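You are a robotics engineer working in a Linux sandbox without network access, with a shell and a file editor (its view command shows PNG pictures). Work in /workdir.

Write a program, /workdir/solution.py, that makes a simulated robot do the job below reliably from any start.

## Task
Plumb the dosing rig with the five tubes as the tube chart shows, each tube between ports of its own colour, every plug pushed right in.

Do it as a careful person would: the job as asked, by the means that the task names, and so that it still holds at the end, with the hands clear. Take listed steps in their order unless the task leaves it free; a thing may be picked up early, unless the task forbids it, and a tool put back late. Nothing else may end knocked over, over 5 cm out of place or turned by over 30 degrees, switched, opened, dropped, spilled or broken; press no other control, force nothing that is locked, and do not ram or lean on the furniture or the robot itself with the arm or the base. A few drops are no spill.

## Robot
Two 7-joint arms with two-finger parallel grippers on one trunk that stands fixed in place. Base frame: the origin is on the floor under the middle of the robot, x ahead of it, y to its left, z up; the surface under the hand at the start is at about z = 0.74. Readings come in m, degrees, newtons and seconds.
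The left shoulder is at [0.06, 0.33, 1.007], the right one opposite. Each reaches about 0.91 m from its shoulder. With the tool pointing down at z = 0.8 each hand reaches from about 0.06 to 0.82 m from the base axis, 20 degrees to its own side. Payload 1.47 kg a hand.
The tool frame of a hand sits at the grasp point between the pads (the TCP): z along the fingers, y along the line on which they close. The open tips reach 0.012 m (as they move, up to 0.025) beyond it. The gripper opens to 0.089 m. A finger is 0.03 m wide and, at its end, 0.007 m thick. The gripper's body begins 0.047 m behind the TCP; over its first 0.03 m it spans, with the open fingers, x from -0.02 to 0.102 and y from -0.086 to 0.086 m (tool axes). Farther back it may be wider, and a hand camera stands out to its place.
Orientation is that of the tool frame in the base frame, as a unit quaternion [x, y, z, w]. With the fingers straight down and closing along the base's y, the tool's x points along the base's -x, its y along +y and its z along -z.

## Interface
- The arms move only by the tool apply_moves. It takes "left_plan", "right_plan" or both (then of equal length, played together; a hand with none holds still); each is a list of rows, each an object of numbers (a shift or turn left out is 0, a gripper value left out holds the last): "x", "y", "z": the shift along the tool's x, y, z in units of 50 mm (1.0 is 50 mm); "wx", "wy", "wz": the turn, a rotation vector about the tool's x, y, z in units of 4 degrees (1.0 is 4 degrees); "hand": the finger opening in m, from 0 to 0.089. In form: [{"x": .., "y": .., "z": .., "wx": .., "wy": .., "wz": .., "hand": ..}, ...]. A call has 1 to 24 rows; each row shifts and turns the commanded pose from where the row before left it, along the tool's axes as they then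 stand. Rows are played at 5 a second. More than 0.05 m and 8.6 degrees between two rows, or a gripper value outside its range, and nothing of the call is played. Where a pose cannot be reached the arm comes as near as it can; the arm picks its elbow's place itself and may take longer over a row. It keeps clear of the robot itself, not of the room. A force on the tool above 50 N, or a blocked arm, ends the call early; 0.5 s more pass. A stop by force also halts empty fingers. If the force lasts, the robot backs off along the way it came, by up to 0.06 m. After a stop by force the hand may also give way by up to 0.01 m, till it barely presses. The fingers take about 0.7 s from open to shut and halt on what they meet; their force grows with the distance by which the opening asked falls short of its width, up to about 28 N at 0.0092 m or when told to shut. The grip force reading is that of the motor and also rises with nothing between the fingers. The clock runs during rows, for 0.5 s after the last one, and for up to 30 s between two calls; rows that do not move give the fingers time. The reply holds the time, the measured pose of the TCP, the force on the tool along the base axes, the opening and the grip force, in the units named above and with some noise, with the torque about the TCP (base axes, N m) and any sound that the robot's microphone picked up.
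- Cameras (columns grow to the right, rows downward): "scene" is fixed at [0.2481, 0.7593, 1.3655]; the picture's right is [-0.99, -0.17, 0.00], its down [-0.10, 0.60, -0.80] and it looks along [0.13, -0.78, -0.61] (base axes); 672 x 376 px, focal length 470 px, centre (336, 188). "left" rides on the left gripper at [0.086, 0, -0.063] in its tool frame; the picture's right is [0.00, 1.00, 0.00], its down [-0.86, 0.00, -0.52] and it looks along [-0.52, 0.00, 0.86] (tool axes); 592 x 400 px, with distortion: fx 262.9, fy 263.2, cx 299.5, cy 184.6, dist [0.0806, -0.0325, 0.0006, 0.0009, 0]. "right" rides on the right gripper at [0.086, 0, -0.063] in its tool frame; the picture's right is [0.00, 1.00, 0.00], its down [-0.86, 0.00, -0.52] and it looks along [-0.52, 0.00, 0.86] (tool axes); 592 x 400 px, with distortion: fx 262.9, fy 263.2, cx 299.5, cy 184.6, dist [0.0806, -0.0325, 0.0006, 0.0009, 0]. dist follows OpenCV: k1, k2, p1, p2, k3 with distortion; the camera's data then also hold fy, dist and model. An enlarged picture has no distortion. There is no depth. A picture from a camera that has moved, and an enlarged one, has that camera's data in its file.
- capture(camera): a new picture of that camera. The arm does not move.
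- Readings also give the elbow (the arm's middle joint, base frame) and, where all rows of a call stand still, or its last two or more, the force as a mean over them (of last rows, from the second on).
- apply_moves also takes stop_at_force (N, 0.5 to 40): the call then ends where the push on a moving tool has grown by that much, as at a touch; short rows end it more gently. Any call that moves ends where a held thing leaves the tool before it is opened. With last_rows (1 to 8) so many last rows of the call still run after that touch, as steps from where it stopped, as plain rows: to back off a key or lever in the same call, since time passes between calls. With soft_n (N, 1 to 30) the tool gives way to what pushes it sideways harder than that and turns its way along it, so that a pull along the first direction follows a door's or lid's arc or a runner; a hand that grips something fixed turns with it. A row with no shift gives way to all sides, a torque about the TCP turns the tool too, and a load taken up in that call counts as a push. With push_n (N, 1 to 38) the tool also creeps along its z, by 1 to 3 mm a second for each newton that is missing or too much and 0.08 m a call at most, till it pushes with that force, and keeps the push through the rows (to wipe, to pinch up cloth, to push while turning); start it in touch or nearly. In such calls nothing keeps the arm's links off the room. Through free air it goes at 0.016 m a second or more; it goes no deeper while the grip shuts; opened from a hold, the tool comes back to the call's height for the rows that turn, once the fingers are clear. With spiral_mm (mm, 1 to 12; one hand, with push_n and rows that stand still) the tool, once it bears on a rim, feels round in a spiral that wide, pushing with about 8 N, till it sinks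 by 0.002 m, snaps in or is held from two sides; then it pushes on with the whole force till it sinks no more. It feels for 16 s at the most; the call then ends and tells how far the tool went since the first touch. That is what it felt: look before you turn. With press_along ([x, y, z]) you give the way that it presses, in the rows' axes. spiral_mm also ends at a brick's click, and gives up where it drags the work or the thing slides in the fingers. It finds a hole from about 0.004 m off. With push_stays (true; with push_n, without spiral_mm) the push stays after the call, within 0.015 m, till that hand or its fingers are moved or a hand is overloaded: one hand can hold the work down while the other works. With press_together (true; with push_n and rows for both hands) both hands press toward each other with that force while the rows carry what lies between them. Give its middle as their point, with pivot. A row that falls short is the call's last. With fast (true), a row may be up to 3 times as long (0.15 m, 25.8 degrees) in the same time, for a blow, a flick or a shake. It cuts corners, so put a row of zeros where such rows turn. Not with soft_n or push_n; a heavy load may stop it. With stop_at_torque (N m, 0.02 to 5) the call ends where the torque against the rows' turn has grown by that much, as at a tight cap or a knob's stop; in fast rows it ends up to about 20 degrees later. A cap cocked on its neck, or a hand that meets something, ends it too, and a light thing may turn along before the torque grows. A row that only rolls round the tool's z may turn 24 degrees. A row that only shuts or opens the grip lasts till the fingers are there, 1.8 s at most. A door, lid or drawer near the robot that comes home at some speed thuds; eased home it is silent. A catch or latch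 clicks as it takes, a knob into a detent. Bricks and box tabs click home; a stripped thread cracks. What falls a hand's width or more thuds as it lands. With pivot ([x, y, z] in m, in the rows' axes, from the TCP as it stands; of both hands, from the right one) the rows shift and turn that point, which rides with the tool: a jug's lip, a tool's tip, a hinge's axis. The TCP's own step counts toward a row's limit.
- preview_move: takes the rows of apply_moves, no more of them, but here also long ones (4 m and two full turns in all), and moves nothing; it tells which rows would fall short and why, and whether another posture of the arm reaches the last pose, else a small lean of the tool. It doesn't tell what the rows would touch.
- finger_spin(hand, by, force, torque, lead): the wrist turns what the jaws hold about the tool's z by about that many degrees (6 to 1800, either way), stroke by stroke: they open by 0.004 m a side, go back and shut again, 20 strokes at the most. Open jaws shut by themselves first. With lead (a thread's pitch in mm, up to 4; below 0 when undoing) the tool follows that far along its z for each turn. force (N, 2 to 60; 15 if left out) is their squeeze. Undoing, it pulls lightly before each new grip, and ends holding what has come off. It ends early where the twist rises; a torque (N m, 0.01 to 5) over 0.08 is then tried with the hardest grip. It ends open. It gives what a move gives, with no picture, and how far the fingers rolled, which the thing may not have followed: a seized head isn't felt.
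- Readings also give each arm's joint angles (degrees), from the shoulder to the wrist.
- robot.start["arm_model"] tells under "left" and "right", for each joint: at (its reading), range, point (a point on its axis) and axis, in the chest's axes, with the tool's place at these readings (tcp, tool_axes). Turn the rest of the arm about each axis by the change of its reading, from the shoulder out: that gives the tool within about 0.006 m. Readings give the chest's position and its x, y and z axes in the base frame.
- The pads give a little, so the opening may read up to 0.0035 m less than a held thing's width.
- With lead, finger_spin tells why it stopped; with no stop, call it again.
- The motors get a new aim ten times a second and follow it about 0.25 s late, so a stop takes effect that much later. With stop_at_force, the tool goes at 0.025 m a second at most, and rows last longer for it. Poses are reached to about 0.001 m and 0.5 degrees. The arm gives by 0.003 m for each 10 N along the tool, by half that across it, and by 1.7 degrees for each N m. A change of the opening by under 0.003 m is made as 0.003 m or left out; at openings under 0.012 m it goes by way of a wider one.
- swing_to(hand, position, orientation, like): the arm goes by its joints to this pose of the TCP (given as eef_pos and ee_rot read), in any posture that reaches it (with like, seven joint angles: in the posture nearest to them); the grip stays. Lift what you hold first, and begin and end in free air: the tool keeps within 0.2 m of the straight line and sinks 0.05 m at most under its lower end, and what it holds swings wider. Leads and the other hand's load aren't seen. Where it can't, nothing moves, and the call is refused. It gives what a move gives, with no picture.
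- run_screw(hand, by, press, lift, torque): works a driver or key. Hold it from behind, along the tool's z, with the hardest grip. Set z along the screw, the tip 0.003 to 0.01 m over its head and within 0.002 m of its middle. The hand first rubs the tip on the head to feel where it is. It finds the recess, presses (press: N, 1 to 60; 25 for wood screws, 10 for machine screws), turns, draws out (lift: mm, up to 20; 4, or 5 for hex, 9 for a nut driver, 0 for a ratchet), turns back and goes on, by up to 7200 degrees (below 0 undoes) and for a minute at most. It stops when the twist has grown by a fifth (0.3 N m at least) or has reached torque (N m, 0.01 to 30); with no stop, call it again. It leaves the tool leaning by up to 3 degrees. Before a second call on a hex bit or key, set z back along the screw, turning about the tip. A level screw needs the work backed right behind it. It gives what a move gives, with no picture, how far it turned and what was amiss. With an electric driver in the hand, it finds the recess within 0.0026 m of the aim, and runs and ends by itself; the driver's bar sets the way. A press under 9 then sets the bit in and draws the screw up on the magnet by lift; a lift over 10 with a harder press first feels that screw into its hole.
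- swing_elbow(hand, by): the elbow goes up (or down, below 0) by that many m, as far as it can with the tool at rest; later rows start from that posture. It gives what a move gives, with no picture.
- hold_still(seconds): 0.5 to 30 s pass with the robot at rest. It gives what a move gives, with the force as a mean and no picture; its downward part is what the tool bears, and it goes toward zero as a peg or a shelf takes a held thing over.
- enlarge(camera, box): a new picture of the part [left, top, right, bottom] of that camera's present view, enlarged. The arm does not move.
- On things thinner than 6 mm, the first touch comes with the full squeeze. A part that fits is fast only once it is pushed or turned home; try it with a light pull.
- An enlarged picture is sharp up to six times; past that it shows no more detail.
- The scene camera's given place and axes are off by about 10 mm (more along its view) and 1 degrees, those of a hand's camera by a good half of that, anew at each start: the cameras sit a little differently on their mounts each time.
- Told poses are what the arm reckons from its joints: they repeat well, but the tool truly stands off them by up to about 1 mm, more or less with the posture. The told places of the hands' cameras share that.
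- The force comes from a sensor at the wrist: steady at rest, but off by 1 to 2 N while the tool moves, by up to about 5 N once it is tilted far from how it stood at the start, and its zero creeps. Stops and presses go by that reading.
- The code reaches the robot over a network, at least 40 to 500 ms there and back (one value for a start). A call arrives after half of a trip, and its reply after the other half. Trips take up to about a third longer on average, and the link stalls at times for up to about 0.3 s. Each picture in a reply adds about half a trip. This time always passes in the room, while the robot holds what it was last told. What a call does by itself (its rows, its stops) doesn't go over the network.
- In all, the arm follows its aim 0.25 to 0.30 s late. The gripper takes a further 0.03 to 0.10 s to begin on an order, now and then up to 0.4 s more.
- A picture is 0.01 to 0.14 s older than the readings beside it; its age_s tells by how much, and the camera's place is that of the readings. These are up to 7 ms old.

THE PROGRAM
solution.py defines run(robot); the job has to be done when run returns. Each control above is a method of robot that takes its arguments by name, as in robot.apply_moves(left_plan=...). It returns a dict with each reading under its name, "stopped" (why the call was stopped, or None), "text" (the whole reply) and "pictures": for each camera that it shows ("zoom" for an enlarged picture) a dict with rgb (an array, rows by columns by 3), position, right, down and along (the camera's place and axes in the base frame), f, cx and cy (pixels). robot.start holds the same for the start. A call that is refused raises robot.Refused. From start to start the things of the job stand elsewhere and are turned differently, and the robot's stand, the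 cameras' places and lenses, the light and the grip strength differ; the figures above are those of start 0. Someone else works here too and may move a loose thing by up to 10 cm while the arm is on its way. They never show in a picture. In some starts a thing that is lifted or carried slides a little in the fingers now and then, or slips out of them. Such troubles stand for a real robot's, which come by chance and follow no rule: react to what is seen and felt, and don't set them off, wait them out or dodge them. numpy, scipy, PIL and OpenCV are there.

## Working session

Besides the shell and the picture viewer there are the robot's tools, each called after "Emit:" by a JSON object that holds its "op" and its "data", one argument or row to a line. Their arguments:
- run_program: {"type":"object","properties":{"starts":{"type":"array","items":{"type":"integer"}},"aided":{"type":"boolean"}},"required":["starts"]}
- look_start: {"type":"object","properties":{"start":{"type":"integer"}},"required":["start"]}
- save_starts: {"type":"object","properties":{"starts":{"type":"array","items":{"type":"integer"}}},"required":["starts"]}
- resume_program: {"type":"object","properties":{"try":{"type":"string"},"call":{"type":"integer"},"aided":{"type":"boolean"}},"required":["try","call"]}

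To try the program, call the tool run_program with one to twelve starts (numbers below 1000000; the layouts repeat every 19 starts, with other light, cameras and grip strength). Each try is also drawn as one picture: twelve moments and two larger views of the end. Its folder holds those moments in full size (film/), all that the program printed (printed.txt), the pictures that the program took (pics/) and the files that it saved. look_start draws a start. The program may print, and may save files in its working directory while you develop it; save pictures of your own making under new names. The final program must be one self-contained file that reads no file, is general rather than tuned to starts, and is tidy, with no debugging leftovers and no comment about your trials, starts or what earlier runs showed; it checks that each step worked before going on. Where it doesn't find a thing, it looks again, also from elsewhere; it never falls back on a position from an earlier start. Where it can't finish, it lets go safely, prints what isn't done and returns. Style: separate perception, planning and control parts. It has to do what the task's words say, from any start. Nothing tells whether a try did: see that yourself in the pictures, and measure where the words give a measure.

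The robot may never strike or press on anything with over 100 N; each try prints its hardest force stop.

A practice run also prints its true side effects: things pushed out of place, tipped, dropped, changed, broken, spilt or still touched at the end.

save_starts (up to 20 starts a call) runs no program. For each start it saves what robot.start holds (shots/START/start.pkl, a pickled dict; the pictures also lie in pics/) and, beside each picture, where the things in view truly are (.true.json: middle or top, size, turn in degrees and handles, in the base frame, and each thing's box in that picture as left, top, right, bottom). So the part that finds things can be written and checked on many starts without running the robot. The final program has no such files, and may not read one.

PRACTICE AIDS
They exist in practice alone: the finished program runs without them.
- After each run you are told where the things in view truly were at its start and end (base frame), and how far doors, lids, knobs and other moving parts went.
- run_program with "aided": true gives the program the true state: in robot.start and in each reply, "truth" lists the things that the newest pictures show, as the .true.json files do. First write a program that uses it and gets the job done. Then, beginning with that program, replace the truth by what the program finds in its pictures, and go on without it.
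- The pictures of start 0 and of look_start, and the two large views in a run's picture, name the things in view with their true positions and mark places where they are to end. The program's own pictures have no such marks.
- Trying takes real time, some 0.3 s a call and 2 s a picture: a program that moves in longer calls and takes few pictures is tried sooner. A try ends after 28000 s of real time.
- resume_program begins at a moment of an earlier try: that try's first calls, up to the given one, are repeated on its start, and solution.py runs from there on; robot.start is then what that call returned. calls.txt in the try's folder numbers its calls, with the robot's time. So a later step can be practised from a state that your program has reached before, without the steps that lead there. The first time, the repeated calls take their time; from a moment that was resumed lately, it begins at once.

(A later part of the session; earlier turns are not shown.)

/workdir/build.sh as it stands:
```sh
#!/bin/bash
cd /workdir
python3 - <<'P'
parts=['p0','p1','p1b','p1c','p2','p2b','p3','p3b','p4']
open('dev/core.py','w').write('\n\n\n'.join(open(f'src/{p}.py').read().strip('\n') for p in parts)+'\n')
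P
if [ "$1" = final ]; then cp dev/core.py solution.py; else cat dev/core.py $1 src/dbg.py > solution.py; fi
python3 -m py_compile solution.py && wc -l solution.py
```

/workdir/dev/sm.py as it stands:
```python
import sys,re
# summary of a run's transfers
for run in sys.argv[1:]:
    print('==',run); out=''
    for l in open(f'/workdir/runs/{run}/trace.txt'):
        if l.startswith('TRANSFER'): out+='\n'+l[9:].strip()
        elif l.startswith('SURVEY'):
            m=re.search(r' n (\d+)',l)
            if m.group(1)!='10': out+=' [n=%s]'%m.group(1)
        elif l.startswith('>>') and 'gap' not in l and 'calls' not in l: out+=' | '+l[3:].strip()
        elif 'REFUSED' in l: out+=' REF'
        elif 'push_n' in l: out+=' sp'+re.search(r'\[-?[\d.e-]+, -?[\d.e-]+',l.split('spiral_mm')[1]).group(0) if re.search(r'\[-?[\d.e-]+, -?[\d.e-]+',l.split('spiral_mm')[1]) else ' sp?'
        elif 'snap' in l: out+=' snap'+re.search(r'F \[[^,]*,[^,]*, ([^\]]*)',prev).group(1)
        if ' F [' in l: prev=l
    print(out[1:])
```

Emit:
{"op": "resume_program", "data": {
  "try": "031_start33",
  "call": 391,
  "aided": true
}}

```text
start 33: the program ran to its end; ended at 1201 s after 284 calls; force stops 0; side effects: none; picture: runs/032_start33/film.png
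truly, at the start (base frame, m): green tube middle [0.282, 0.049, 0.743]; green tube plug middle [0.297, 0.205, 0.747], turned 174.0 degrees; green tube plug middle [0.27, -0.108, 0.747], turned -4.0 degrees; blue tube middle [0.272, -0.07, 0.75]; blue tube plug middle [0.33, 0.072, 0.747], turned -35.0 degrees; blue tube plug middle [0.265, -0.224, 0.747], turned -170.0 degrees; green tube middle [0.377, 0.099, 0.743]; green tube plug middle [0.397, 0.255, 0.747], turned 172.0 degrees; green tube plug middle [0.359, -0.057, 0.747], turned -6.0 degrees; blue tube middle [0.282, 0.004, 0.747]; blue tube plug middle [0.336, 0.15, 0.748], turned -21.0 degrees; blue tube plug middle [0.202, -0.12, 0.717], turned -142.0 degrees; yellow tube middle [0.446, 0.084, 0.743]; yellow tube plug middle [0.44, 0.241, 0.747], turned 175.0 degrees; yellow tube plug middle [0.453, -0.073, 0.747], turned 6.0 degrees; tube chart middle [0.748, 0.034, 0.873], turned -101.0 degrees
truly, at the end (base frame, m): green tube middle [0.536, 0.136, 0.89]; green tube plug middle [0.53, 0.205, 0.816], turned 20.0 degrees; green tube plug middle [0.528, 0.058, 0.806], turned -137.0 degrees; blue tube middle [0.529, 0.065, 0.894]; blue tube plug middle [0.53, 0.13, 0.816], turned -6.0 degrees; blue tube plug middle [0.528, 0.016, 0.806], turned 127.0 degrees; green tube middle [0.537, -0.083, 0.883]; green tube plug middle [0.528, -0.026, 0.806], turned -44.0 degrees; green tube plug middle [0.542, -0.125, 0.79], turned 173.0 degrees; blue tube middle [0.54, -0.129, 0.881]; blue tube plug middle [0.528, -0.068, 0.806], turned -45.0 degrees; blue tube plug middle [0.542, -0.165, 0.79], turned 165.0 degrees; yellow tube middle [0.542, -0.231, 0.89]; yellow tube plug middle [0.534, -0.295, 0.83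], turned 46.0 degrees; yellow tube plug middle [0.542, -0.205, 0.79], turned 174.0 degrees; pressure bar middle [0.33, -0.695, 0.754], turned -88.0 degrees
setback: the fingers did not get down beside the green plug
all ten plugs are home
calls 284 wall 668 cpu 34
```

```bash
cd /workdir && python3 dev/sm.py 032_start33 | cut -c1-200; awk '/TRANSFER/{n++} n==2' runs/032_start33/trace.txt | head -40 | cut -c1-220; ls runs/032_start33/pics | head -30
```

```text
== 032_start33
l g [-0.25 -0.09  0.01] dip -3 -> 2 cost 9.9 grip 8.3 sl 84 d4.4 o34 az -36 | setback: the fingers did not get down beside the green plug
r g [-0.25 -0.09  0.01] dip -4 -> None cost 3.0 grip 0.0 sl 90 d7.0 o8 az 0
l g [-0.17 -0.09  0.01] dip -1 -> 2 cost 1.9 grip 0.3 sl 84 d4.4 o34 az -36 sp[0.0005, -0.0003 snap17.3
r g [-0.1   0.26  0.01] dip 19 -> 0 cost 0.3 grip 0.0 sl 84 d8.6 o34 az 0 sp[-0.0007, -0.0001 snap17.9
r b [-0.17  0.21  0.01] dip -3 -> 1 cost 2.3 grip 0.4 sl 84 d4.1 o34 az 12 sp[-0.0005, 0.0 snap17.2
l b [-0.09 -0.04  0.02] dip 32 -> 3 cost 0.6 grip 0.0 sl 84 d8.6 o34 az 0 sp[-0.0004, -0.0003 snap16.2 | all ten plugs are home
TRANSFER r g [-0.25 -0.09  0.01] dip -4 -> None cost 3.0 grip 0.0 sl 90 d7.0 o8 az 0 
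35 apply r t 790.6 w80+2.2 [0.4408, -0.1746, 1.0373] q [12, -24, 12, 133, -1, 58, 24] F [-0.4, -0.9, -0.6] o 0.0076  
36 swing r t 792.7 w83+2.2 [0.2757, -0.1227, 0.8236] q [39, -16, 6, 159, -1, 40, -37] F [-0.8, 0.0, -0.6] o 0.0076  
37 apply r t 793.5 w85+1.0 [0.2752, -0.1223, 0.8237] q [39, -16, 6, 159, -1, 40, -38] F [-0.8, -0.5, -0.6] o 0.0076  
38 enlarge {'camera': 'right', 'box': [202, 80, 403, 217]} view 12
     fit m0.71 moved [ 0.  -1.  -0.7] 4.3 deg axis [-0.108 -0.994 -0.002] truth [-0.1 -0.1 -0.6]
39 apply r t 794.6 w87+1.3 [0.2748, -0.1301, 0.7906] q [40, -12, 4, 164, 2, 28, -42] F [-1.4, -0.4, -1.0] o 0.0076  
40 enlarge {'camera': 'right', 'box': [180, 89, 426, 256]} view 13
     fit m0.70 moved [-0.   0.   0.2] 0.0 deg axis [-0.108 -0.994 -0.002] truth [-0.1 -0.1 -0.7]
41 apply r t 795.7 w89+1.1 [0.2751, -0.1278, 0.7825] q [39, -10, 4, 164, 2, 25, -42] F [-0.2, 0.4, -0.3] o 0.0076  
42 apply r t 797.5 w90+3.5 [0.2755, -0.1289, 0.7656] q [39, -6, 4, 165, 1, 21, -42] F [-0.5, -0.4, -0.5] o 0.0076 {'stop_at_force': 3} 
43 apply r t 798.5 w93+2.5 [0.2757, -0.1289, 0.7668] q [39, -6, 4, 165, 1, 21, -42] F [-0.6, -0.3, -0.7] o 0.006  
44 apply r t 799.7 w96+2.1 [0.2753, -0.1288, 0.7917] q [39, -12, 4, 164, 2, 28, -42] F [-1.1, -0.3, -0.3] o 0.006  
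45 swing r t 800.9 w98+2.8 [0.3555, -0.1265, 0.7941] q [34, 0, 2, 149, -5, 34, -43] F [-0.6, -0.1, -0.7] o 0.006  
46 apply r t 803.2 w101+5.0 [0.3554, -0.1266, 0.7693] q [34, 5, 2, 150, -6, 29, -42] F [-0.7, -0.3, -0.5] o 0.006 {'stop_at_force': 3} ["stopped in row 7 (right hand): touch lies on the row's line, as far along as the to
47 apply r t 804.4 w106+1.5 [0.3554, -0.1266, 0.7693] q [34, 5, 2, 150, -6, 29, -42] F [-0.7, -0.1, -0.6] o 0.06  
48 apply r t 806.1 w107+1.3 [0.3555, -0.1249, 0.7986] q [34, 0, 2, 149, -5, 34, -43] F [-0.8, 0.3, -0.9] o 0.06 {'stop_at_force': 8} 
49 apply r t 813.5 w109+5.4 [0.3545, -0.125, 0.9699] q [34, -19, 2, 135, -2, 67, -46] F [-0.9, -0.2, -0.6] o 0.06 {'stop_at_force': 5} 
50 swing r t 815.7 w114+1.7 [0.4416, -0.1747, 1.0366] q [15, -24, 9, 133, -3, 57, 25] F [-0.4, -0.9, -0.7] o 0.06  
51 apply r t 816.9 w116+0.8 [0.4416, -0.1747, 1.0366] q [15, -24, 9, 133, -3, 57, 25] F [-0.3, -0.6, -0.2] o 0.0888  
52 capture {'camera': 'right'} view 14
53 swing r t 821.2 w117+3.5 [0.3948, -0.2174, 1.0209] q [30, -12, -20, 119, 11, 88, -151] F [-0.9, 0.0, -0.9] o 0.0888  
54 capture {'camera': 'right'} view 15
55 swing r t 824.4 w121+3.9 [0.0595, -0.6502, 1.0381] q [-86, -5, -4, 110, 0, 105, -143] F [0.2, -0.6, -0.4] o 0.0888  
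56 swing l t 827.4 w125+3.0 [0.3954, 0.1272, 1.0201] q [20, -6, 0, 115, 18, 86, -144] F [0.0, 0.4, 0.2] o 0.0888  
57 capture {'camera': 'left'} view 16
58 swing l t 831.8 w129+4.1 [0.4424, 0.0856, 1.0368] q [25, -14, 11, 124, -7, 58, 38] F [0.2, 0.3, 0.3] o 0.0888  
59 capture {'camera': 'left'} view 17
SURVEY 2 [14, 15, 16, 17] n 10 in [4, 5, 6, 7, 8, 9]
      gree [ 0.    -0.021  0.069] [-0. -0. -1.] m1.00 err [-1.  0.  0.] port 4 -> 1
      gree [ 0.014 -0.12   0.053] [-0. -0. -1.] m1.00 err [-0.  0.  0.] port 6 -> 0
      gree [-0.169 -0.093  0.007] [-0.11 -0.99  0.02] m0.62 err [-0. -0. -0.] port None -> 3
      gree [-0.151  0.215  0.008] [0.09 0.99 0.04] m0.54 err [-1. -1. -1.] port None -> 2
      blue [ 0.    -0.063  0.069] [-0. -0. -1.] m1.00 err [-1.  0. -0.] port 5 -> 5
      blue [ 0.014 -0.16   0.053] [-0. -0. -1.] m1.00 err [-0.  0. -0.] port 7 -> 4
      blue [-0.264 -0.084  0.009] [-0.08 -0.99  0.12] m0.66 err [-1. -0. -2.] port None -> 7
      blue [-0.17   0.207  0.008] [0.47 0.88 0.06] m0.60 err [-3. -1. -1.] port None -> 6
      yell [ 0.006 -0.29   0.093] [-0. -0. -1.] m1.00 err [ 0.  0. -0.] port 9 -> 9
      yell [ 0.014 -0.2    0.053] [-0. -0. -1.] m1.00 err [ 0.  0. -0.] port 8 -> 8
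437_right.json
437_right.png
438_left.json
438_left.png
439_right.json
439_right.png
442_left.json
442_left.png
444_left.json
444_left.png
447_right.json
447_right.png
449_right.json
449_right.png
456_zoom.json
456_zoom.png
458_zoom.json
458_zoom.png
465_left.json
465_left.png
467_left.json
467_left.png
470_right.json
470_right.png
472_right.json
472_right.png
477_zoom.json
477_zoom.png
479_zoom.json
479_zoom.png
```

```bash
cd /workdir && ./build.sh dev/notes.py && rm -rf old/src_032 && cp -r src old/src_032
```

```text
2348 solution.py
```

Emit:
{"op": "run_program", "data": {
  "starts": [14,33,52,147,166,190,191,192,193,194,207,208],
  "aided": true
}}

```text
start 14: the program ran to its end; ended at 1142 s after 608 calls; force stops 0; side effects: none; picture: runs/033_start14/film.png
truly, at the start (base frame, m): green tube middle [0.282, 0.049, 0.743]; green tube plug middle [0.297, 0.205, 0.747], turned 174.0 degrees; green tube plug middle [0.27, -0.108, 0.747], turned -4.0 degrees; blue tube middle [0.272, -0.07, 0.75]; blue tube plug middle [0.33, 0.072, 0.747], turned -35.0 degrees; blue tube plug middle [0.265, -0.224, 0.747], turned -170.0 degrees; green tube middle [0.377, 0.099, 0.743]; green tube plug middle [0.397, 0.255, 0.747], turned 172.0 degrees; green tube plug middle [0.359, -0.057, 0.747], turned -6.0 degrees; blue tube middle [0.282, 0.004, 0.747]; blue tube plug middle [0.336, 0.15, 0.748], turned -21.0 degrees; blue tube plug middle [0.202, -0.12, 0.717], turned -142.0 degrees; yellow tube middle [0.446, 0.084, 0.743]; yellow tube plug middle [0.44, 0.241, 0.747], turned 175.0 degrees; yellow tube plug middle [0.453, -0.073, 0.747], turned 6.0 degrees; purple carpet specimen middle [0.41, 0.425, 0.745], turned -92.0 degrees
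truly, at the end (base frame, m): green tube middle [0.528, 0.135, 0.89]; green tube plug middle [0.529, 0.205, 0.816], turned 69.0 degrees; green tube plug middle [0.528, 0.058, 0.806], turned -176.0 degrees; blue tube middle [0.538, -0.123, 0.882]; blue tube plug middle [0.528, -0.068, 0.806], turned 43.0 degrees; blue tube plug middle [0.542, -0.165, 0.79], turned 103.0 degrees; green tube middle [0.536, -0.083, 0.882]; green tube plug middle [0.528, -0.026, 0.806], turned -21.0 degrees; green tube plug middle [0.542, -0.125, 0.79], turned 128.0 degrees; blue tube middle [0.534, 0.065, 0.894]; blue tube plug middle [0.53, 0.13, 0.816], turned -55.0 degrees; blue tube plug middle [0.528, 0.016, 0.806], turned -164.0 degrees; yellow tube middle [0.538, -0.229, 0.89]; yellow tube plug middle [0.534, -0.295, 0.83], turned 49.0 degrees; yellow tube plug middle [0.542, -0.205, 0.79], turned -169.0 degrees; pressure bar middle [0.33, -0.695, 0.754], turned -88.0 degrees
all ten plugs are home
calls 607 wall 2010 cpu 131

start 33: the program ran to its end; ended at 1017 s after 587 calls; force stops 0; side effects: none; picture: runs/033_start33/film.png
truly, at the start (base frame, m): green tube middle [0.282, 0.049, 0.743]; green tube plug middle [0.297, 0.205, 0.747], turned 174.0 degrees; green tube plug middle [0.27, -0.108, 0.747], turned -4.0 degrees; blue tube middle [0.272, -0.07, 0.75]; blue tube plug middle [0.33, 0.072, 0.747], turned -35.0 degrees; blue tube plug middle [0.265, -0.224, 0.747], turned -170.0 degrees; green tube middle [0.377, 0.099, 0.743]; green tube plug middle [0.397, 0.255, 0.747], turned 172.0 degrees; green tube plug middle [0.359, -0.057, 0.747], turned -6.0 degrees; blue tube middle [0.282, 0.004, 0.747]; blue tube plug middle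 [0.336, 0.15, 0.748], turned -21.0 degrees; blue tube plug middle [0.202, -0.12, 0.717], turned -142.0 degrees; yellow tube middle [0.446, 0.084, 0.743]; yellow tube plug middle [0.44, 0.241, 0.747], turned 175.0 degrees; yellow tube plug middle [0.453, -0.073, 0.747], turned 6.0 degrees; tube chart middle [0.748, 0.034, 0.873], turned -101.0 degrees
truly, at the end (base frame, m): green tube middle [0.531, 0.136, 0.89]; green tube plug middle [0.53, 0.205, 0.816], turned 40.0 degrees; green tube plug middle [0.528, 0.058, 0.806], turned -139.0 degrees; blue tube middle [0.529, 0.067, 0.895]; blue tube plug middle [0.53, 0.13, 0.816], turned -108.0 degrees; blue tube plug middle [0.528, 0.016, 0.806], turned -130.0 degrees; green tube middle [0.535, -0.082, 0.883]; green tube plug middle [0.528, -0.026, 0.806], turned -29.0 degrees; green tube plug middle [0.542, -0.125, 0.79], turned 152.0 degrees; blue tube middle [0.539, -0.129, 0.881]; blue tube plug middle [0.528, -0.068, 0.806], turned -46.0 degrees; blue tube plug middle [0.542, -0.165, 0.79], turned 170.0 degrees; yellow tube middle [0.537, -0.229, 0.89]; yellow tube plug middle [0.534, -0.295, 0.83], turned 49.0 degrees; yellow tube plug middle [0.542, -0.205, 0.79], turned -152.0 degrees; pressure bar middle [0.33, -0.695, 0.754], turned -88.0 degrees
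all ten plugs are home
calls 587 wall 1790 cpu 119

start 52: the program ran to its end; ended at 2115 s after 935 calls; force stops 0; side effects: none; picture: runs/033_start52/film.png
truly, at the start (base frame, m): green tube middle [0.282, 0.049, 0.743]; green tube plug middle [0.297, 0.205, 0.747], turned 174.0 degrees; green tube plug middle [0.27, -0.108, 0.747], turned -4.0 degrees; blue tube middle [0.272, -0.07, 0.75]; blue tube plug middle [0.33, 0.072, 0.747], turned -35.0 degrees; blue tube plug middle [0.265, -0.224, 0.747], turned -170.0 degrees; green tube middle [0.377, 0.099, 0.743]; green tube plug middle [0.397, 0.255, 0.747], turned 172.0 degrees; green tube plug middle [0.359, -0.057, 0.747], turned -6.0 degrees; blue tube middle [0.282, 0.004, 0.747]; blue tube plug middle [0.336, 0.15, 0.748], turned -21.0 degrees; blue tube plug middle [0.202, -0.12, 0.717], turned -142.0 degrees; yellow tube middle [0.446, 0.084, 0.743]; yellow tube plug middle [0.44, 0.241, 0.747], turned 175.0 degrees; yellow tube plug middle [0.453, -0.073, 0.747], turned 6.0 degrees; purple carpet specimen middle [0.41, 0.425, 0.745], turned -92.0 degrees
truly, at the end (base frame, m): green tube middle [0.535, -0.084, 0.882]; green tube plug middle [0.528, -0.026, 0.806], turned -12.0 degrees; green tube plug middle [0.542, -0.125, 0.79], turned 112.0 degrees; blue tube middle [0.539, -0.128, 0.882]; blue tube plug middle [0.528, -0.068, 0.806], turned -61.0 degrees; blue tube plug middle [0.542, -0.165, 0.79], turned 174.0 degrees; green tube middle [0.528, 0.136, 0.89]; green tube plug middle [0.529, 0.205, 0.816], turned 87.0 degrees; green tube plug middle [0.528, 0.058, 0.806], turned -176.0 degrees; blue tube middle [0.535, 0.064, 0.894]; blue tube plug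 middle [0.53, 0.13, 0.816], turned -54.0 degrees; blue tube plug middle [0.528, 0.016, 0.806], turned -166.0 degrees; yellow tube middle [0.531, -0.23, 0.89]; yellow tube plug middle [0.542, -0.205, 0.79], turned -14.0 degrees; yellow tube plug middle [0.534, -0.295, 0.83], turned -63.0 degrees; pressure bar middle [0.33, -0.695, 0.754], turned -88.0 degrees
setback: the fingers did not get down beside the blue plug
setback: the yellow plug is not where it was seen
removal right 2 2.3843437693497593
removal right 9 5.669122646718889
all ten plugs are home
calls 934 wall 3481 cpu 258

start 147: the program ran to its end; ended at 1716 s after 819 calls; force stops 0; side effects: none; picture: runs/033_start147/film.png
truly, at the start (base frame, m): green tube middle [0.282, 0.049, 0.743]; green tube plug middle [0.297, 0.205, 0.747], turned 174.0 degrees; green tube plug middle [0.27, -0.108, 0.747], turned -4.0 degrees; blue tube middle [0.272, -0.07, 0.75]; blue tube plug middle [0.33, 0.072, 0.747], turned -35.0 degrees; blue tube plug middle [0.265, -0.224, 0.747], turned -170.0 degrees; green tube middle [0.377, 0.099, 0.743]; green tube plug middle [0.397, 0.255, 0.747], turned 172.0 degrees; green tube plug middle [0.359, -0.057, 0.747], turned -6.0 degrees; blue tube middle [0.282, 0.004, 0.747]; blue tube plug middle [0.336, 0.15, 0.748], turned -21.0 degrees; blue tube plug middle [0.202, -0.12, 0.717], turned -142.0 degrees; yellow tube middle [0.446, 0.084, 0.743]; yellow tube plug middle [0.44, 0.241, 0.747], turned 175.0 degrees; yellow tube plug middle [0.453, -0.073, 0.747], turned 6.0 degrees; tube chart middle [0.748, 0.034, 0.873], turned -101.0 degrees
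truly, at the end (base frame, m): green tube middle [0.539, -0.067, 0.881]; green tube plug middle [0.528, -0.026, 0.806], turned 96.0 degrees; green tube plug middle [0.542, -0.125, 0.79], turned -153.0 degrees; blue tube middle [0.536, -0.128, 0.881]; blue tube plug middle [0.528, -0.068, 0.806], turned -14.0 degrees; blue tube plug middle [0.542, -0.165, 0.79], turned 130.0 degrees; green tube middle [0.527, 0.137, 0.889]; green tube plug middle [0.529, 0.205, 0.816], turned 98.0 degrees; green tube plug middle [0.528, 0.058, 0.806], turned -172.0 degrees; blue tube middle [0.534, 0.065, 0.894]; blue tube plug middle [0.53, 0.13, 0.816], turned -54.0 degrees; blue tube plug middle [0.528, 0.016, 0.806], turned -152.0 degrees; yellow tube middle [0.545, -0.23, 0.89]; yellow tube plug middle [0.542, -0.205, 0.79], turned -40.0 degrees; yellow tube plug middle [0.534, -0.295, 0.83], turned -144.0 degrees; pressure bar middle [0.33, -0.695, 0.754], turned -88.0 degrees
setback: the fingers did not close squarely on the blue plug
setback: the yellow plug is not where it was seen
removal right 2 2.38003892700795
all ten plugs are home
calls 819 wall 2816 cpu 193

start 166: the program ran to its end; ended at 1305 s after 633 calls; force stops 0; side effects: none; picture: runs/033_start166/film.png
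truly, at the start (base frame, m): green tube middle [0.282, 0.049, 0.743]; green tube plug middle [0.297, 0.205, 0.747], turned 174.0 degrees; green tube plug middle [0.27, -0.108, 0.747], turned -4.0 degrees; blue tube middle [0.272, -0.07, 0.75]; blue tube plug middle [0.33, 0.072, 0.747], turned -35.0 degrees; blue tube plug middle [0.265, -0.224, 0.747], turned -170.0 degrees; green tube middle [0.377, 0.099, 0.743]; green tube plug middle [0.397, 0.255, 0.747], turned 172.0 degrees; green tube plug middle [0.359, -0.057, 0.747], turned -6.0 degrees; blue tube middle [0.282, 0.004, 0.747]; blue tube plug middle [0.336, 0.15, 0.748], turned -21.0 degrees; blue tube plug middle [0.202, -0.12, 0.717], turned -142.0 degrees; yellow tube middle [0.446, 0.084, 0.743]; yellow tube plug middle [0.44, 0.241, 0.747], turned 175.0 degrees; yellow tube plug middle [0.453, -0.073, 0.747], turned 6.0 degrees; tube chart middle [0.748, 0.034, 0.873], turned -101.0 degrees
truly, at the end (base frame, m): green tube middle [0.534, 0.136, 0.89]; green tube plug middle [0.53, 0.205, 0.816], turned 15.0 degrees; green tube plug middle [0.528, 0.058, 0.806], turned -135.0 degrees; blue tube middle [0.526, 0.072, 0.894]; blue tube plug middle [0.53, 0.13, 0.816], turned 138.0 degrees; blue tube plug middle [0.528, 0.016, 0.806], turned -14.0 degrees; green tube middle [0.537, -0.083, 0.883]; green tube plug middle [0.528, -0.026, 0.806], turned -45.0 degrees; green tube plug middle [0.542, -0.125, 0.79], turned 170.0 degrees; blue tube middle [0.541, -0.13, 0.881]; blue tube plug middle [0.528, -0.068, 0.806], turned -52.0 degrees; blue tube plug middle [0.542, -0.165, 0.79], turned 164.0 degrees; yellow tube middle [0.542, -0.231, 0.891]; yellow tube plug middle [0.534, -0.295, 0.83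], turned 51.0 degrees; yellow tube plug middle [0.542, -0.205, 0.79], turned 152.0 degrees; pressure bar middle [0.33, -0.695, 0.754], turned -88.0 degrees
setback: the fingers did not get down beside the green plug
all ten plugs are home
calls 633 wall 2163 cpu 128

start 190: the program ran to its end; ended at 1114 s after 559 calls; force stops 0; side effects: none; picture: runs/033_start190/film.png
truly, at the start (base frame, m): green tube middle [0.272, 0.068, 0.744]; green tube plug middle [0.291, 0.224, 0.747], turned -7.0 degrees; green tube plug middle [0.25, -0.087, 0.748], turned -175.0 degrees; blue tube middle [0.26, -0.07, 0.743]; blue tube plug middle [0.254, 0.087, 0.747], turned 173.0 degrees; blue tube plug middle [0.268, -0.227, 0.747], turned 22.0 degrees; green tube middle [0.332, 0.103, 0.743]; green tube plug middle [0.334, 0.26, 0.747], turned 178.0 degrees; green tube plug middle [0.331, -0.054, 0.747], turned 1.0 degrees; blue tube middle [0.339, -0.037, 0.743]; blue tube plug middle [0.346, 0.12, 0.747], turned 173.0 degrees; blue tube plug middle [0.333, -0.194, 0.747], turned 4.0 degrees; yellow tube middle [0.391, 0.171, 0.743]; yellow tube plug middle [0.382, 0.328, 0.747], turned 177.0 degrees; yellow tube plug middle [0.401, 0.014, 0.747], turned 8.0 degrees; purple carpet specimen middle [0.36, 0.525, 0.745], turned -92.0 degrees
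truly, at the end (base frame, m): green tube middle [0.488, 0.015, 0.882]; green tube plug middle [0.478, 0.074, 0.806], turned -16.0 degrees; green tube plug middle [0.492, -0.025, 0.79], turned 100.0 degrees; blue tube middle [0.483, -0.028, 0.881]; blue tube plug middle [0.478, 0.032, 0.806], turned -1.0 degrees; blue tube plug middle [0.492, -0.065, 0.79], turned 69.0 degrees; green tube middle [0.484, 0.226, 0.89]; green tube plug middle [0.48, 0.305, 0.816], turned -54.0 degrees; green tube plug middle [0.478, 0.158, 0.806], turned 170.0 degrees; blue tube middle [0.48, 0.164, 0.894]; blue tube plug middle [0.48, 0.23, 0.816], turned -42.0 degrees; blue tube plug middle [0.478, 0.116, 0.806], turned 163.0 degrees; yellow tube middle [0.497, -0.145, 0.893]; yellow tube plug middle [0.492, -0.105, 0.79], turned -39.0 degrees; yellow tube plug middle [0.484, -0.195, 0.83], turned 169.0 degrees; pressure bar middle [0.28, -0.595, 0.754], turned -88.0 degrees
all ten plugs are home
calls 558 wall 1954 cpu 122

start 191: the program ran to its end; ended at 1222 s after 615 calls; force stops 0; side effects: none; picture: runs/033_start191/film.png
truly, at the start (base frame, m): green tube middle [0.297, -0.027, 0.743]; green tube plug middle [0.314, 0.13, 0.748], turned 168.0 degrees; green tube plug middle [0.28, -0.183, 0.748], turned -2.0 degrees; blue tube middle [0.391, -0.12, 0.745]; blue tube plug middle [0.316, 0.017, 0.747], turned 26.0 degrees; blue tube plug middle [0.459, -0.261, 0.748], turned -156.0 degrees; green tube middle [0.366, 0.033, 0.745]; green tube plug middle [0.39, 0.188, 0.747], turned -9.0 degrees; green tube plug middle [0.334, -0.121, 0.748], turned -175.0 degrees; blue tube middle [0.379, -0.194, 0.743]; blue tube plug middle [0.424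, -0.044, 0.747], turned 160.0 degrees; blue tube plug middle [0.35, -0.349, 0.747], turned -8.0 degrees; yellow tube middle [0.361, -0.081, 0.749]; yellow tube plug middle [0.423, 0.063, 0.747], turned 157.0 degrees; yellow tube plug middle [0.315, -0.231, 0.747], turned -17.0 degrees; red carpet specimen middle [0.405, -0.58, 0.757], turned -88.0 degrees
truly, at the end (base frame, m): green tube middle [0.535, 0.088, 0.889]; green tube plug middle [0.53, 0.155, 0.816], turned 46.0 degrees; green tube plug middle [0.528, 0.008, 0.806], turned -143.0 degrees; blue tube middle [0.535, 0.023, 0.894]; blue tube plug middle [0.53, 0.08, 0.816], turned 33.0 degrees; blue tube plug middle [0.528, -0.034, 0.806], turned 178.0 degrees; green tube middle [0.537, -0.135, 0.882]; green tube plug middle [0.528, -0.076, 0.806], turned -29.0 degrees; green tube plug middle [0.542, -0.175, 0.79], turned 135.0 degrees; blue tube middle [0.534, -0.177, 0.882]; blue tube plug middle [0.528, -0.118, 0.806], turned -16.0 degrees; blue tube plug middle [0.542, -0.215, 0.79], turned 134.0 degrees; yellow tube middle [0.536, -0.277, 0.889]; yellow tube plug middle [0.542, -0.255, 0.79], turned 68.0 degrees; yellow tube plug middle [0.534, -0.345, 0.83], turned -155.0 degrees; pressure bar middle [0.33, -0.745, 0.754], turned -88.0 degrees
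setback: the plug slipped out of the fingers
setback: the plug slipped out of the fingers
press 0
all ten plugs are home
calls 613 wall 2059 cpu 140

start 192: the program ran to its end; ended at 1408 s after 706 calls; force stops 0; side effects: do green tube2 a on the floor; do green tube2 b on the floor; picture: runs/033_start192/film.png
truly, at the start (base frame, m): green tube middle [0.281, 0.056, 0.743]; green tube plug middle [0.218, 0.199, 0.747], turned -151.0 degrees; green tube plug middle [0.326, -0.094, 0.747], turned 13.0 degrees; blue tube middle [0.275, -0.098, 0.743]; blue tube plug middle [0.265, 0.059, 0.747], turned 178.0 degrees; blue tube plug middle [0.285, -0.255, 0.747], turned 11.0 degrees; green tube middle [0.256, 0.106, 0.745]; green tube plug middle [0.339, 0.238, 0.747], turned -38.0 degrees; green tube plug middle [0.196, -0.038, 0.747], turned 164.0 degrees; blue tube middle [0.363, 0.034, 0.743]; blue tube plug middle [0.344, 0.19, 0.747], turned -178.0 degrees; blue tube plug middle [0.382, -0.122, 0.747], turned 17.0 degrees; yellow tube middle [0.402, 0.139, 0.743]; yellow tube plug middle [0.421, 0.295, 0.747], turned 153.0 degrees; yellow tube plug middle [0.389, -0.017, 0.747], turned 5.0 degrees; purple carpet specimen middle [0.36, 0.525, 0.745], turned -92.0 degrees
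truly, at the end (base frame, m): green tube middle [0.488, 0.022, 0.883]; green tube plug middle [0.478, 0.074, 0.806], turned -70.0 degrees; green tube plug middle [0.492, -0.025, 0.79], turned -106.0 degrees; blue tube middle [0.481, 0.163, 0.893]; blue tube plug middle [0.478, 0.116, 0.806], turned -4.0 degrees; blue tube plug middle [0.48, 0.23, 0.816], turned 129.0 degrees; blue tube middle [0.489, -0.029, 0.881]; blue tube plug middle [0.478, 0.032, 0.806], turned -38.0 degrees; blue tube plug middle [0.492, -0.065, 0.79], turned 136.0 degrees; yellow tube middle [0.491, -0.13, 0.891]; yellow tube plug middle [0.492, -0.105, 0.79], turned 0.0 degrees; yellow tube plug middle [0.484, -0.195, 0.83], turned -135.0 degrees; pressure bar middle [0.28, -0.595, 0.754], turned -88.0 degrees; hold-down frame middle [0.263, 0.54, 0.744], turned -89.0 degrees; purple carpet specimen middle [0.36, 0.525, 0.745], turned -92.0 degrees
setback: the plug slipped out of the fingers
setback: the green plug has turned too far in the fingers
not done: cleaner OUT has no plug; pump IN green has no plug
calls 705 wall 2363 cpu 191

start 193: the program ran to its end; ended at 1131 s after 574 calls; force stops 0; side effects: none; picture: runs/033_start193/film.png
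truly, at the start (base frame, m): green tube middle [0.387, 0.109, 0.743]; green tube plug middle [0.379, 0.266, 0.747], turned -177.0 degrees; green tube plug middle [0.397, -0.048, 0.747], turned 4.0 degrees; blue tube middle [0.415, -0.008, 0.743]; blue tube plug middle [0.433, 0.148, 0.747], turned 169.0 degrees; blue tube plug middle [0.398, -0.164, 0.747], turned 0.0 degrees; green tube middle [0.469, 0.178, 0.743]; green tube plug middle [0.49, 0.334, 0.747], turned 172.0 degrees; green tube plug middle [0.451, 0.022, 0.747], turned -6.0 degrees; blue tube middle [0.522, -0.157, 0.743]; blue tube plug middle [0.516, 0.0, 0.747], turned 179.0 degrees; blue tube plug middle [0.528, -0.314, 0.747], turned 8.0 degrees; yellow tube middle [0.551, 0.155, 0.743]; yellow tube plug middle [0.552, 0.312, 0.747], turned 173.0 degrees; yellow tube plug middle [0.549, -0.002, 0.747], turned 4.0 degrees; hold-down frame middle [0.413, 0.49, 0.744], turned -89.0 degrees
truly, at the end (base frame, m): green tube middle [0.639, -0.019, 0.882]; green tube plug middle [0.627, 0.024, 0.806], turned 54.0 degrees; green tube plug middle [0.642, -0.075, 0.79], turned -143.0 degrees; blue tube middle [0.637, 0.128, 0.893]; blue tube plug middle [0.63, 0.18, 0.816], turned 86.0 degrees; blue tube plug middle [0.628, 0.066, 0.806], turned -140.0 degrees; green tube middle [0.63, 0.177, 0.89]; green tube plug middle [0.63, 0.255, 0.816], turned -26.0 degrees; green tube plug middle [0.628, 0.108, 0.806], turned 115.0 degrees; blue tube middle [0.641, -0.063, 0.882]; blue tube plug middle [0.628, -0.018, 0.806], turned 78.0 degrees; blue tube plug middle [0.642, -0.115, 0.79], turned -141.0 degrees; yellow tube middle [0.642, -0.179, 0.89]; yellow tube plug middle [0.642, -0.155, 0.79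], turned 38.0 degrees; yellow tube plug middle [0.634, -0.245, 0.83], turned -165.0 degrees
all ten plugs are home
calls 573 wall 1986 cpu 131

start 194: the program ran to its end; ended at 1070 s after 569 calls; force stops 0; side effects: none; picture: runs/033_start194/film.png
truly, at the start (base frame, m): green tube middle [0.238, 0.124, 0.743]; green tube plug middle [0.263, 0.279, 0.747], turned 170.0 degrees; green tube plug middle [0.215, -0.031, 0.747], turned -8.0 degrees; blue tube middle [0.266, 0.009, 0.743]; blue tube plug middle [0.259, 0.165, 0.747], turned 178.0 degrees; blue tube plug middle [0.274, -0.148, 0.747], turned 9.0 degrees; green tube middle [0.302, 0.214, 0.743]; green tube plug middle [0.309, 0.37, 0.747], turned 177.0 degrees; green tube plug middle [0.297, 0.057, 0.747], turned -1.0 degrees; blue tube middle [0.361, -0.02, 0.743]; blue tube plug middle [0.366, 0.137, 0.747], turned 175.0 degrees; blue tube plug middle [0.357, -0.177, 0.747], turned 3.0 degrees; yellow tube middle [0.427, 0.069, 0.743]; yellow tube plug middle [0.423, 0.226, 0.747], turned 175.0 degrees; yellow tube plug middle [0.432, -0.087, 0.747], turned 6.0 degrees; tube chart middle [0.722, 0.167, 0.873], turned -86.0 degrees
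truly, at the end (base frame, m): green tube middle [0.481, 0.227, 0.891]; green tube plug middle [0.48, 0.305, 0.816], turned -53.0 degrees; green tube plug middle [0.477, 0.158, 0.806], turned 179.0 degrees; blue tube middle [0.485, 0.175, 0.894]; blue tube plug middle [0.48, 0.23, 0.816], turned 48.0 degrees; blue tube plug middle [0.478, 0.116, 0.806], turned -144.0 degrees; green tube middle [0.488, 0.017, 0.882]; green tube plug middle [0.478, 0.074, 0.806], turned -21.0 degrees; green tube plug middle [0.491, -0.025, 0.79], turned 147.0 degrees; blue tube middle [0.491, -0.028, 0.881]; blue tube plug middle [0.478, 0.032, 0.806], turned -41.0 degrees; blue tube plug middle [0.492, -0.065, 0.79], turned 160.0 degrees; yellow tube middle [0.481, -0.13, 0.89]; yellow tube plug middle [0.491, -0.105, 0.79], turned 95.0 degrees; yellow tube plug middle [0.484, -0.195, 0.83], turned -169.0 degrees; pressure bar middle [0.28, -0.595, 0.754], turned -88.0 degrees
all ten plugs are home
calls 558 wall 1937 cpu 136

start 207: the program ran to its end; ended at 1242 s after 597 calls; force stops 0; side effects: none; picture: runs/033_start207/film.png
truly, at the start (base frame, m): green tube middle [0.262, 0.039, 0.743]; green tube plug middle [0.278, 0.195, 0.747], turned 174.0 degrees; green tube plug middle [0.248, -0.117, 0.747], turned -5.0 degrees; blue tube middle [0.281, -0.09, 0.743]; blue tube plug middle [0.291, 0.066, 0.747], turned 172.0 degrees; blue tube plug middle [0.272, -0.247, 0.747], turned 2.0 degrees; green tube middle [0.333, 0.118, 0.743]; green tube plug middle [0.367, 0.271, 0.747], turned 167.0 degrees; green tube plug middle [0.301, -0.036, 0.747], turned -11.0 degrees; blue tube middle [0.367, -0.042, 0.744]; blue tube plug middle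 [0.393, 0.112, 0.747], turned -17.0 degrees; blue tube plug middle [0.366, -0.198, 0.747], turned -175.0 degrees; yellow tube middle [0.402, 0.112, 0.743]; yellow tube plug middle [0.432, 0.266, 0.747], turned 169.0 degrees; yellow tube plug middle [0.374, -0.042, 0.747], turned -10.0 degrees; tube chart middle [0.697, -0.178, 0.873], turned -95.0 degrees
truly, at the end (base frame, m): green tube middle [0.482, 0.138, 0.889]; green tube plug middle [0.48, 0.205, 0.816], turned 97.0 degrees; green tube plug middle [0.478, 0.058, 0.806], turned -158.0 degrees; blue tube middle [0.488, -0.127, 0.882]; blue tube plug middle [0.478, -0.068, 0.806], turned -19.0 degrees; blue tube plug middle [0.492, -0.165, 0.79], turned 152.0 degrees; green tube middle [0.49, -0.084, 0.882]; green tube plug middle [0.478, -0.026, 0.806], turned -19.0 degrees; green tube plug middle [0.492, -0.125, 0.79], turned 109.0 degrees; blue tube middle [0.487, 0.077, 0.893]; blue tube plug middle [0.48, 0.13, 0.816], turned 84.0 degrees; blue tube plug middle [0.478, 0.016, 0.806], turned -168.0 degrees; yellow tube middle [0.489, -0.228, 0.89]; yellow tube plug middle [0.492, -0.204, 0.79], turned -10.0 degrees; yellow tube plug middle [0.484, -0.295, 0.83], turned -121.0 degrees; blue ring weight middle [0.35, 0.585, 0.751], turned -90.0 degrees
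press 2
all ten plugs are home
calls 593 wall 2149 cpu 145

start 208: the program ran to its end; ended at 1034 s after 565 calls; force stops 0; side effects: none; picture: runs/033_start208/film.png
truly, at the start (base frame, m): green tube middle [0.387, -0.066, 0.746]; green tube plug middle [0.325, 0.079, 0.747], turned 19.0 degrees; green tube plug middle [0.451, -0.21, 0.748], turned -154.0 degrees; blue tube middle [0.337, -0.209, 0.743]; blue tube plug middle [0.333, -0.052, 0.747], turned 175.0 degrees; blue tube plug middle [0.341, -0.366, 0.747], turned 11.0 degrees; green tube middle [0.384, -0.022, 0.743]; green tube plug middle [0.395, 0.134, 0.747], turned -178.0 degrees; green tube plug middle [0.35, -0.175, 0.747], turned -17.0 degrees; blue tube middle [0.442, -0.177, 0.744]; blue tube plug middle [0.38, -0.035, 0.752], turned -155.0 degrees; blue tube plug middle [0.463, -0.33, 0.747], turned -2.0 degrees; yellow tube middle [0.472, 0.058, 0.743]; yellow tube plug middle [0.471, 0.215, 0.747], turned 170.0 degrees; yellow tube plug middle [0.474, -0.099, 0.747], turned 4.0 degrees; red carpet specimen middle [0.405, -0.53, 0.757], turned -88.0 degrees
truly, at the end (base frame, m): green tube middle [0.53, 0.135, 0.889]; green tube plug middle [0.53, 0.205, 0.816], turned 114.0 degrees; green tube plug middle [0.528, 0.058, 0.806], turned 157.0 degrees; blue tube middle [0.532, 0.061, 0.892]; blue tube plug middle [0.53, 0.13, 0.816], turned -17.0 degrees; blue tube plug middle [0.528, 0.016, 0.806], turned 75.0 degrees; green tube middle [0.534, -0.083, 0.882]; green tube plug middle [0.528, -0.026, 0.806], turned -12.0 degrees; green tube plug middle [0.542, -0.125, 0.79], turned 115.0 degrees; blue tube middle [0.533, -0.12, 0.882]; blue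 tube plug middle [0.528, -0.068, 0.806], turned 130.0 degrees; blue tube plug middle [0.542, -0.165, 0.79], turned -10.0 degrees; yellow tube middle [0.54, -0.228, 0.889]; yellow tube plug middle [0.534, -0.295, 0.83], turned 19.0 degrees; yellow tube plug middle [0.542, -0.205, 0.79], turned -140.0 degrees; pressure bar middle [0.33, -0.695, 0.754], turned -88.0 degrees
all ten plugs are home
calls 565 wall 1808 cpu 116
```

```bash
cd /workdir && python3 dev/sm.py 033_start192 033_start52 033_start147 | cut -c1-170; cd dev && python3 t50.py 033_start192:0 033_start192:2 033_start192:3 033_start192:4 033_start192:5 033_start192:6 033_start52:4 033_start52:6 033_start52:8 033_start52:9 033_start52:10 033_start52:12
```

```text
== 033_start192
l b [-0.1  -0.21  0.01] dip -3 -> 3 cost 2.0 grip 0.3 sl 84 d4.3 o34 az -50 | setback: the plug slipped out of the fingers
r b [-0.13  0.09  0.01] dip -2 -> 5 cost 1.8 grip 0.3 sl 84 d4.7 o34 az 36 sp[-0.0012, -0.0003 snap24.4
l g [-0.15 -0.19  0.01] dip 0 -> 2 cost 2.2 grip 0.3 sl 84 d4.8 o34 az -50 | setback: the green plug has turned too far in the fingers [n=8]
l b [-0.12 -0.26  0.02] dip 29 -> 7 cost 0.6 grip 0.0 sl 80 d9.6 o34 az -12 sp[-0.0007, 0.0001 snap22.3 [n=8]
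r g [-0.21  0.11  0.01] dip 0 -> 4 cost 1.9 grip 0.3 sl 84 d4.9 o34 az 24 sp[-0.0003, -0.0018 snap15.7 [n=8]
l g [-0.05 -0.22  0.02] dip 48 -> 6 cost 1.3 grip 0.0 sl 80 d9.6 o34 az -12 sp[-0.0001, -0.0006 snap26.5 [n=8]
r y [-0.09 -0.11  0.01] dip -2 -> 9 cost 7.5 grip 0.4 sl 84 d5.2 o34 az -50 REF sp[0.0004, -0.0001 snap21.1 [n=8]
l y [-0.07 -0.12  0.02] dip 42 -> 8 cost 0.7 grip 0.0 sl 80 d9.6 o34 az -12 sp[-0.0003, -0.0002 snap22.1 [n=8]
l b [-0.19 -0.35  0.01] dip -4 -> 1 cost 6.6 grip 0.3 sl 84 d4.8 o34 az 50 sp[-0.0001, 0.0004 snap23.1 [n=8]
r b [-0.09 -0.04  0.02] dip 30 -> 3 cost 0.7 grip 0.0 sl 84 d8.6 o34 az 0 sp[0.0, 0.0005 snap19.8 [n=8] [n=8] [n=8] [n=8] | not done: cleaner OUT has no plug; pump IN gre
== 033_start52
l b [-0.19  0.15  0.01] dip -2 -> None cost 0.5 grip 0.3 sl 84 d4.6 o34 az 0
r b [-0.09  0.31  0.01] dip -1 -> 1 cost 2.1 grip 0.2 sl 84 d6.1 o34 az 24 sp[-0.0005, 0.0003 snap20.7 [n=9]
l b [-0.09 -0.06  0.02] dip 36 -> 3 cost 0.6 grip 0.0 sl 84 d8.6 o34 az 0 | setback: the fingers did not get down beside the blue plug [n=9]
r b [-0.09 -0.06  0.02] dip 37 -> 3 cost 0.7 grip 0.1 sl 84 d8.6 o34 az 0 sp[0.0003, -0.0009 snap13.1
r b [-0.21  0.19  0.01] dip -3 -> 5 cost 4.0 grip 2.3 sl 84 d4.5 o21 az 36 sp[-0.0008, 0.0006 snap22.4
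l b [-0.1  -0.25  0.02] dip 32 -> 7 cost 0.3 grip 0.0 sl 80 d9.6 o34 az 0 sp[0.0003, 0.0003 snap13.8
l g [-0.18  0.2   0.01] dip -1 -> 4 cost 2.6 grip 0.3 sl 84 d4.6 o34 az 12 sp[0.0006, 0.0 snap11.3
l g [-0.11 -0.21  0.02] dip 32 -> 6 cost 1.1 grip 0.0 sl 80 d9.6 o34 az -12 sp[-0.0001, -0.0006 snap18.2
r g [-0.17 -0.05  0.01] dip -6 -> 2 cost 2.7 grip 0.3 sl 84 d4.3 o34 az -12 sp[-0.0005, 0.0002 snap24.2 [n=9]
r y [-0.09  0.24  0.01] dip -2 -> 9 cost 7.4 grip 0.8 sl 84 d4.3 o34 az -50 | setback: the yellow plug is not where it was seen [n=9]
r y [-0.08 -0.06  0.01] dip -4 -> 9 cost 12.8 grip 5.9 sl 84 d4.9 o25 az -50 sp[-0.0004, -0.0001 snap21.4 REF [n=9] [n=9] | removal right 2 2.3843437693497593
r g [-0.13 -0.11  0.01] dip -1 -> 2 cost 2.4 grip 0.3 sl 84 d5.0 o34 az -12 sp[-0.0004, -0.0006 snap23.4
r g [-0.1   0.27  0.02] dip 30 -> 0 cost 0.7 grip 0.2 sl 84 d7.5 o34 az 0 sp[-0.0004, 0.0 snap22.8 | removal right 9 5.669122646718889
r y [-0.12 -0.25  0.01] dip -2 -> 9 cost 5.8 grip 0.3 sl 84 d4.3 o34 az -50 sp[0.0002, -0.0005 snap21.0
l y [-0.13 -0.12  0.02] dip 30 -> 8 cost 0.6 grip 0.0 sl 80 d9.6 o34 az -12 sp[-0.0014, 0.0001 snap17.5 | all ten plugs are home
== 033_start147
l b [-0.19  0.15  0.01] dip -1 -> None cost 0.5 grip 0.3 sl 84 d5.0 o34 az 0
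r b [-0.09  0.31  0.01] dip -1 -> 1 cost 2.2 grip 0.3 sl 84 d4.9 o34 az 24 sp[-0.0003, 0.0001 snap27.9
l b [-0.09 -0.04  0.02] dip 30 -> 3 cost 2.1 grip 1.4 sl 84 d6.4 o34 az 0 sp[-0.0004, -0.0004 snap23.5
r b [-0.23  0.25  0.01] dip -3 -> 5 cost 8.6 grip 6.8 sl 84 d4.5 o34 az 36 | setback: the fingers did not close squarely on the blue plug
l g [-0.26 -0.1   0.01] dip -2 -> 6 cost 2.4 grip 0.7 sl 80 d3.2 o34 az -24 sp[-0.0012, 0.0001 snap12.1
r g [-0.13  0.06  0.02] dip 28 -> 4 cost 0.8 grip 0.0 sl 84 d8.6 o34 az 0 sp[-0.0004, 0.0002 snap24.0
l b [-0.23  0.25  0.01] dip -5 -> 5 cost 2.9 grip 0.4 sl 84 d3.9 o34 az 12 sp[0.0002, -0.0005 snap16.0
l b [-0.11 -0.25  0.02] dip 33 -> 7 cost 0.5 grip 0.0 sl 80 d9.6 o34 az -12 sp[-0.0001, -0.0007 snap27.9
r g [-0.15 -0.05  0.01] dip 0 -> 2 cost 2.7 grip 0.3 sl 84 d4.9 o34 az -12 sp[-0.0006, -0.0004 snap20.0 [n=9]
r y [-0.09  0.24  0.01] dip -2 -> 9 cost 7.3 grip 0.8 sl 84 d4.5 o34 az -50 | setback: the yellow plug is not where it was seen [n=9]
r y [-0.08 -0.06  0.01] dip -2 -> 9 cost 13.6 grip 5.9 sl 84 d4.5 o25 az -36 sp[0.0019, 0.0025 snap16.0 [n=9]
l y [-0.06 -0.1   0.02] dip 39 -> 8 cost 1.6 grip 1.4 sl 80 d3.5 o25 az 0 sp[-0.0005, 0.0 snap13.4 [n=9] [n=9] | removal right 2 2.38003892700795
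r g [-0.13 -0.1   0.01] dip -3 -> 2 cost 2.4 grip 0.4 sl 84 d4.1 o34 az -12 sp[-0.001, -0.0004 snap20.1
r g [-0.16  0.23  0.02] dip 25 -> 0 cost 0.3 grip 0.0 sl 84 d8.6 o34 az 0 sp[-0.0005, -0.0004 snap18.5 | all ten plugs are home
```

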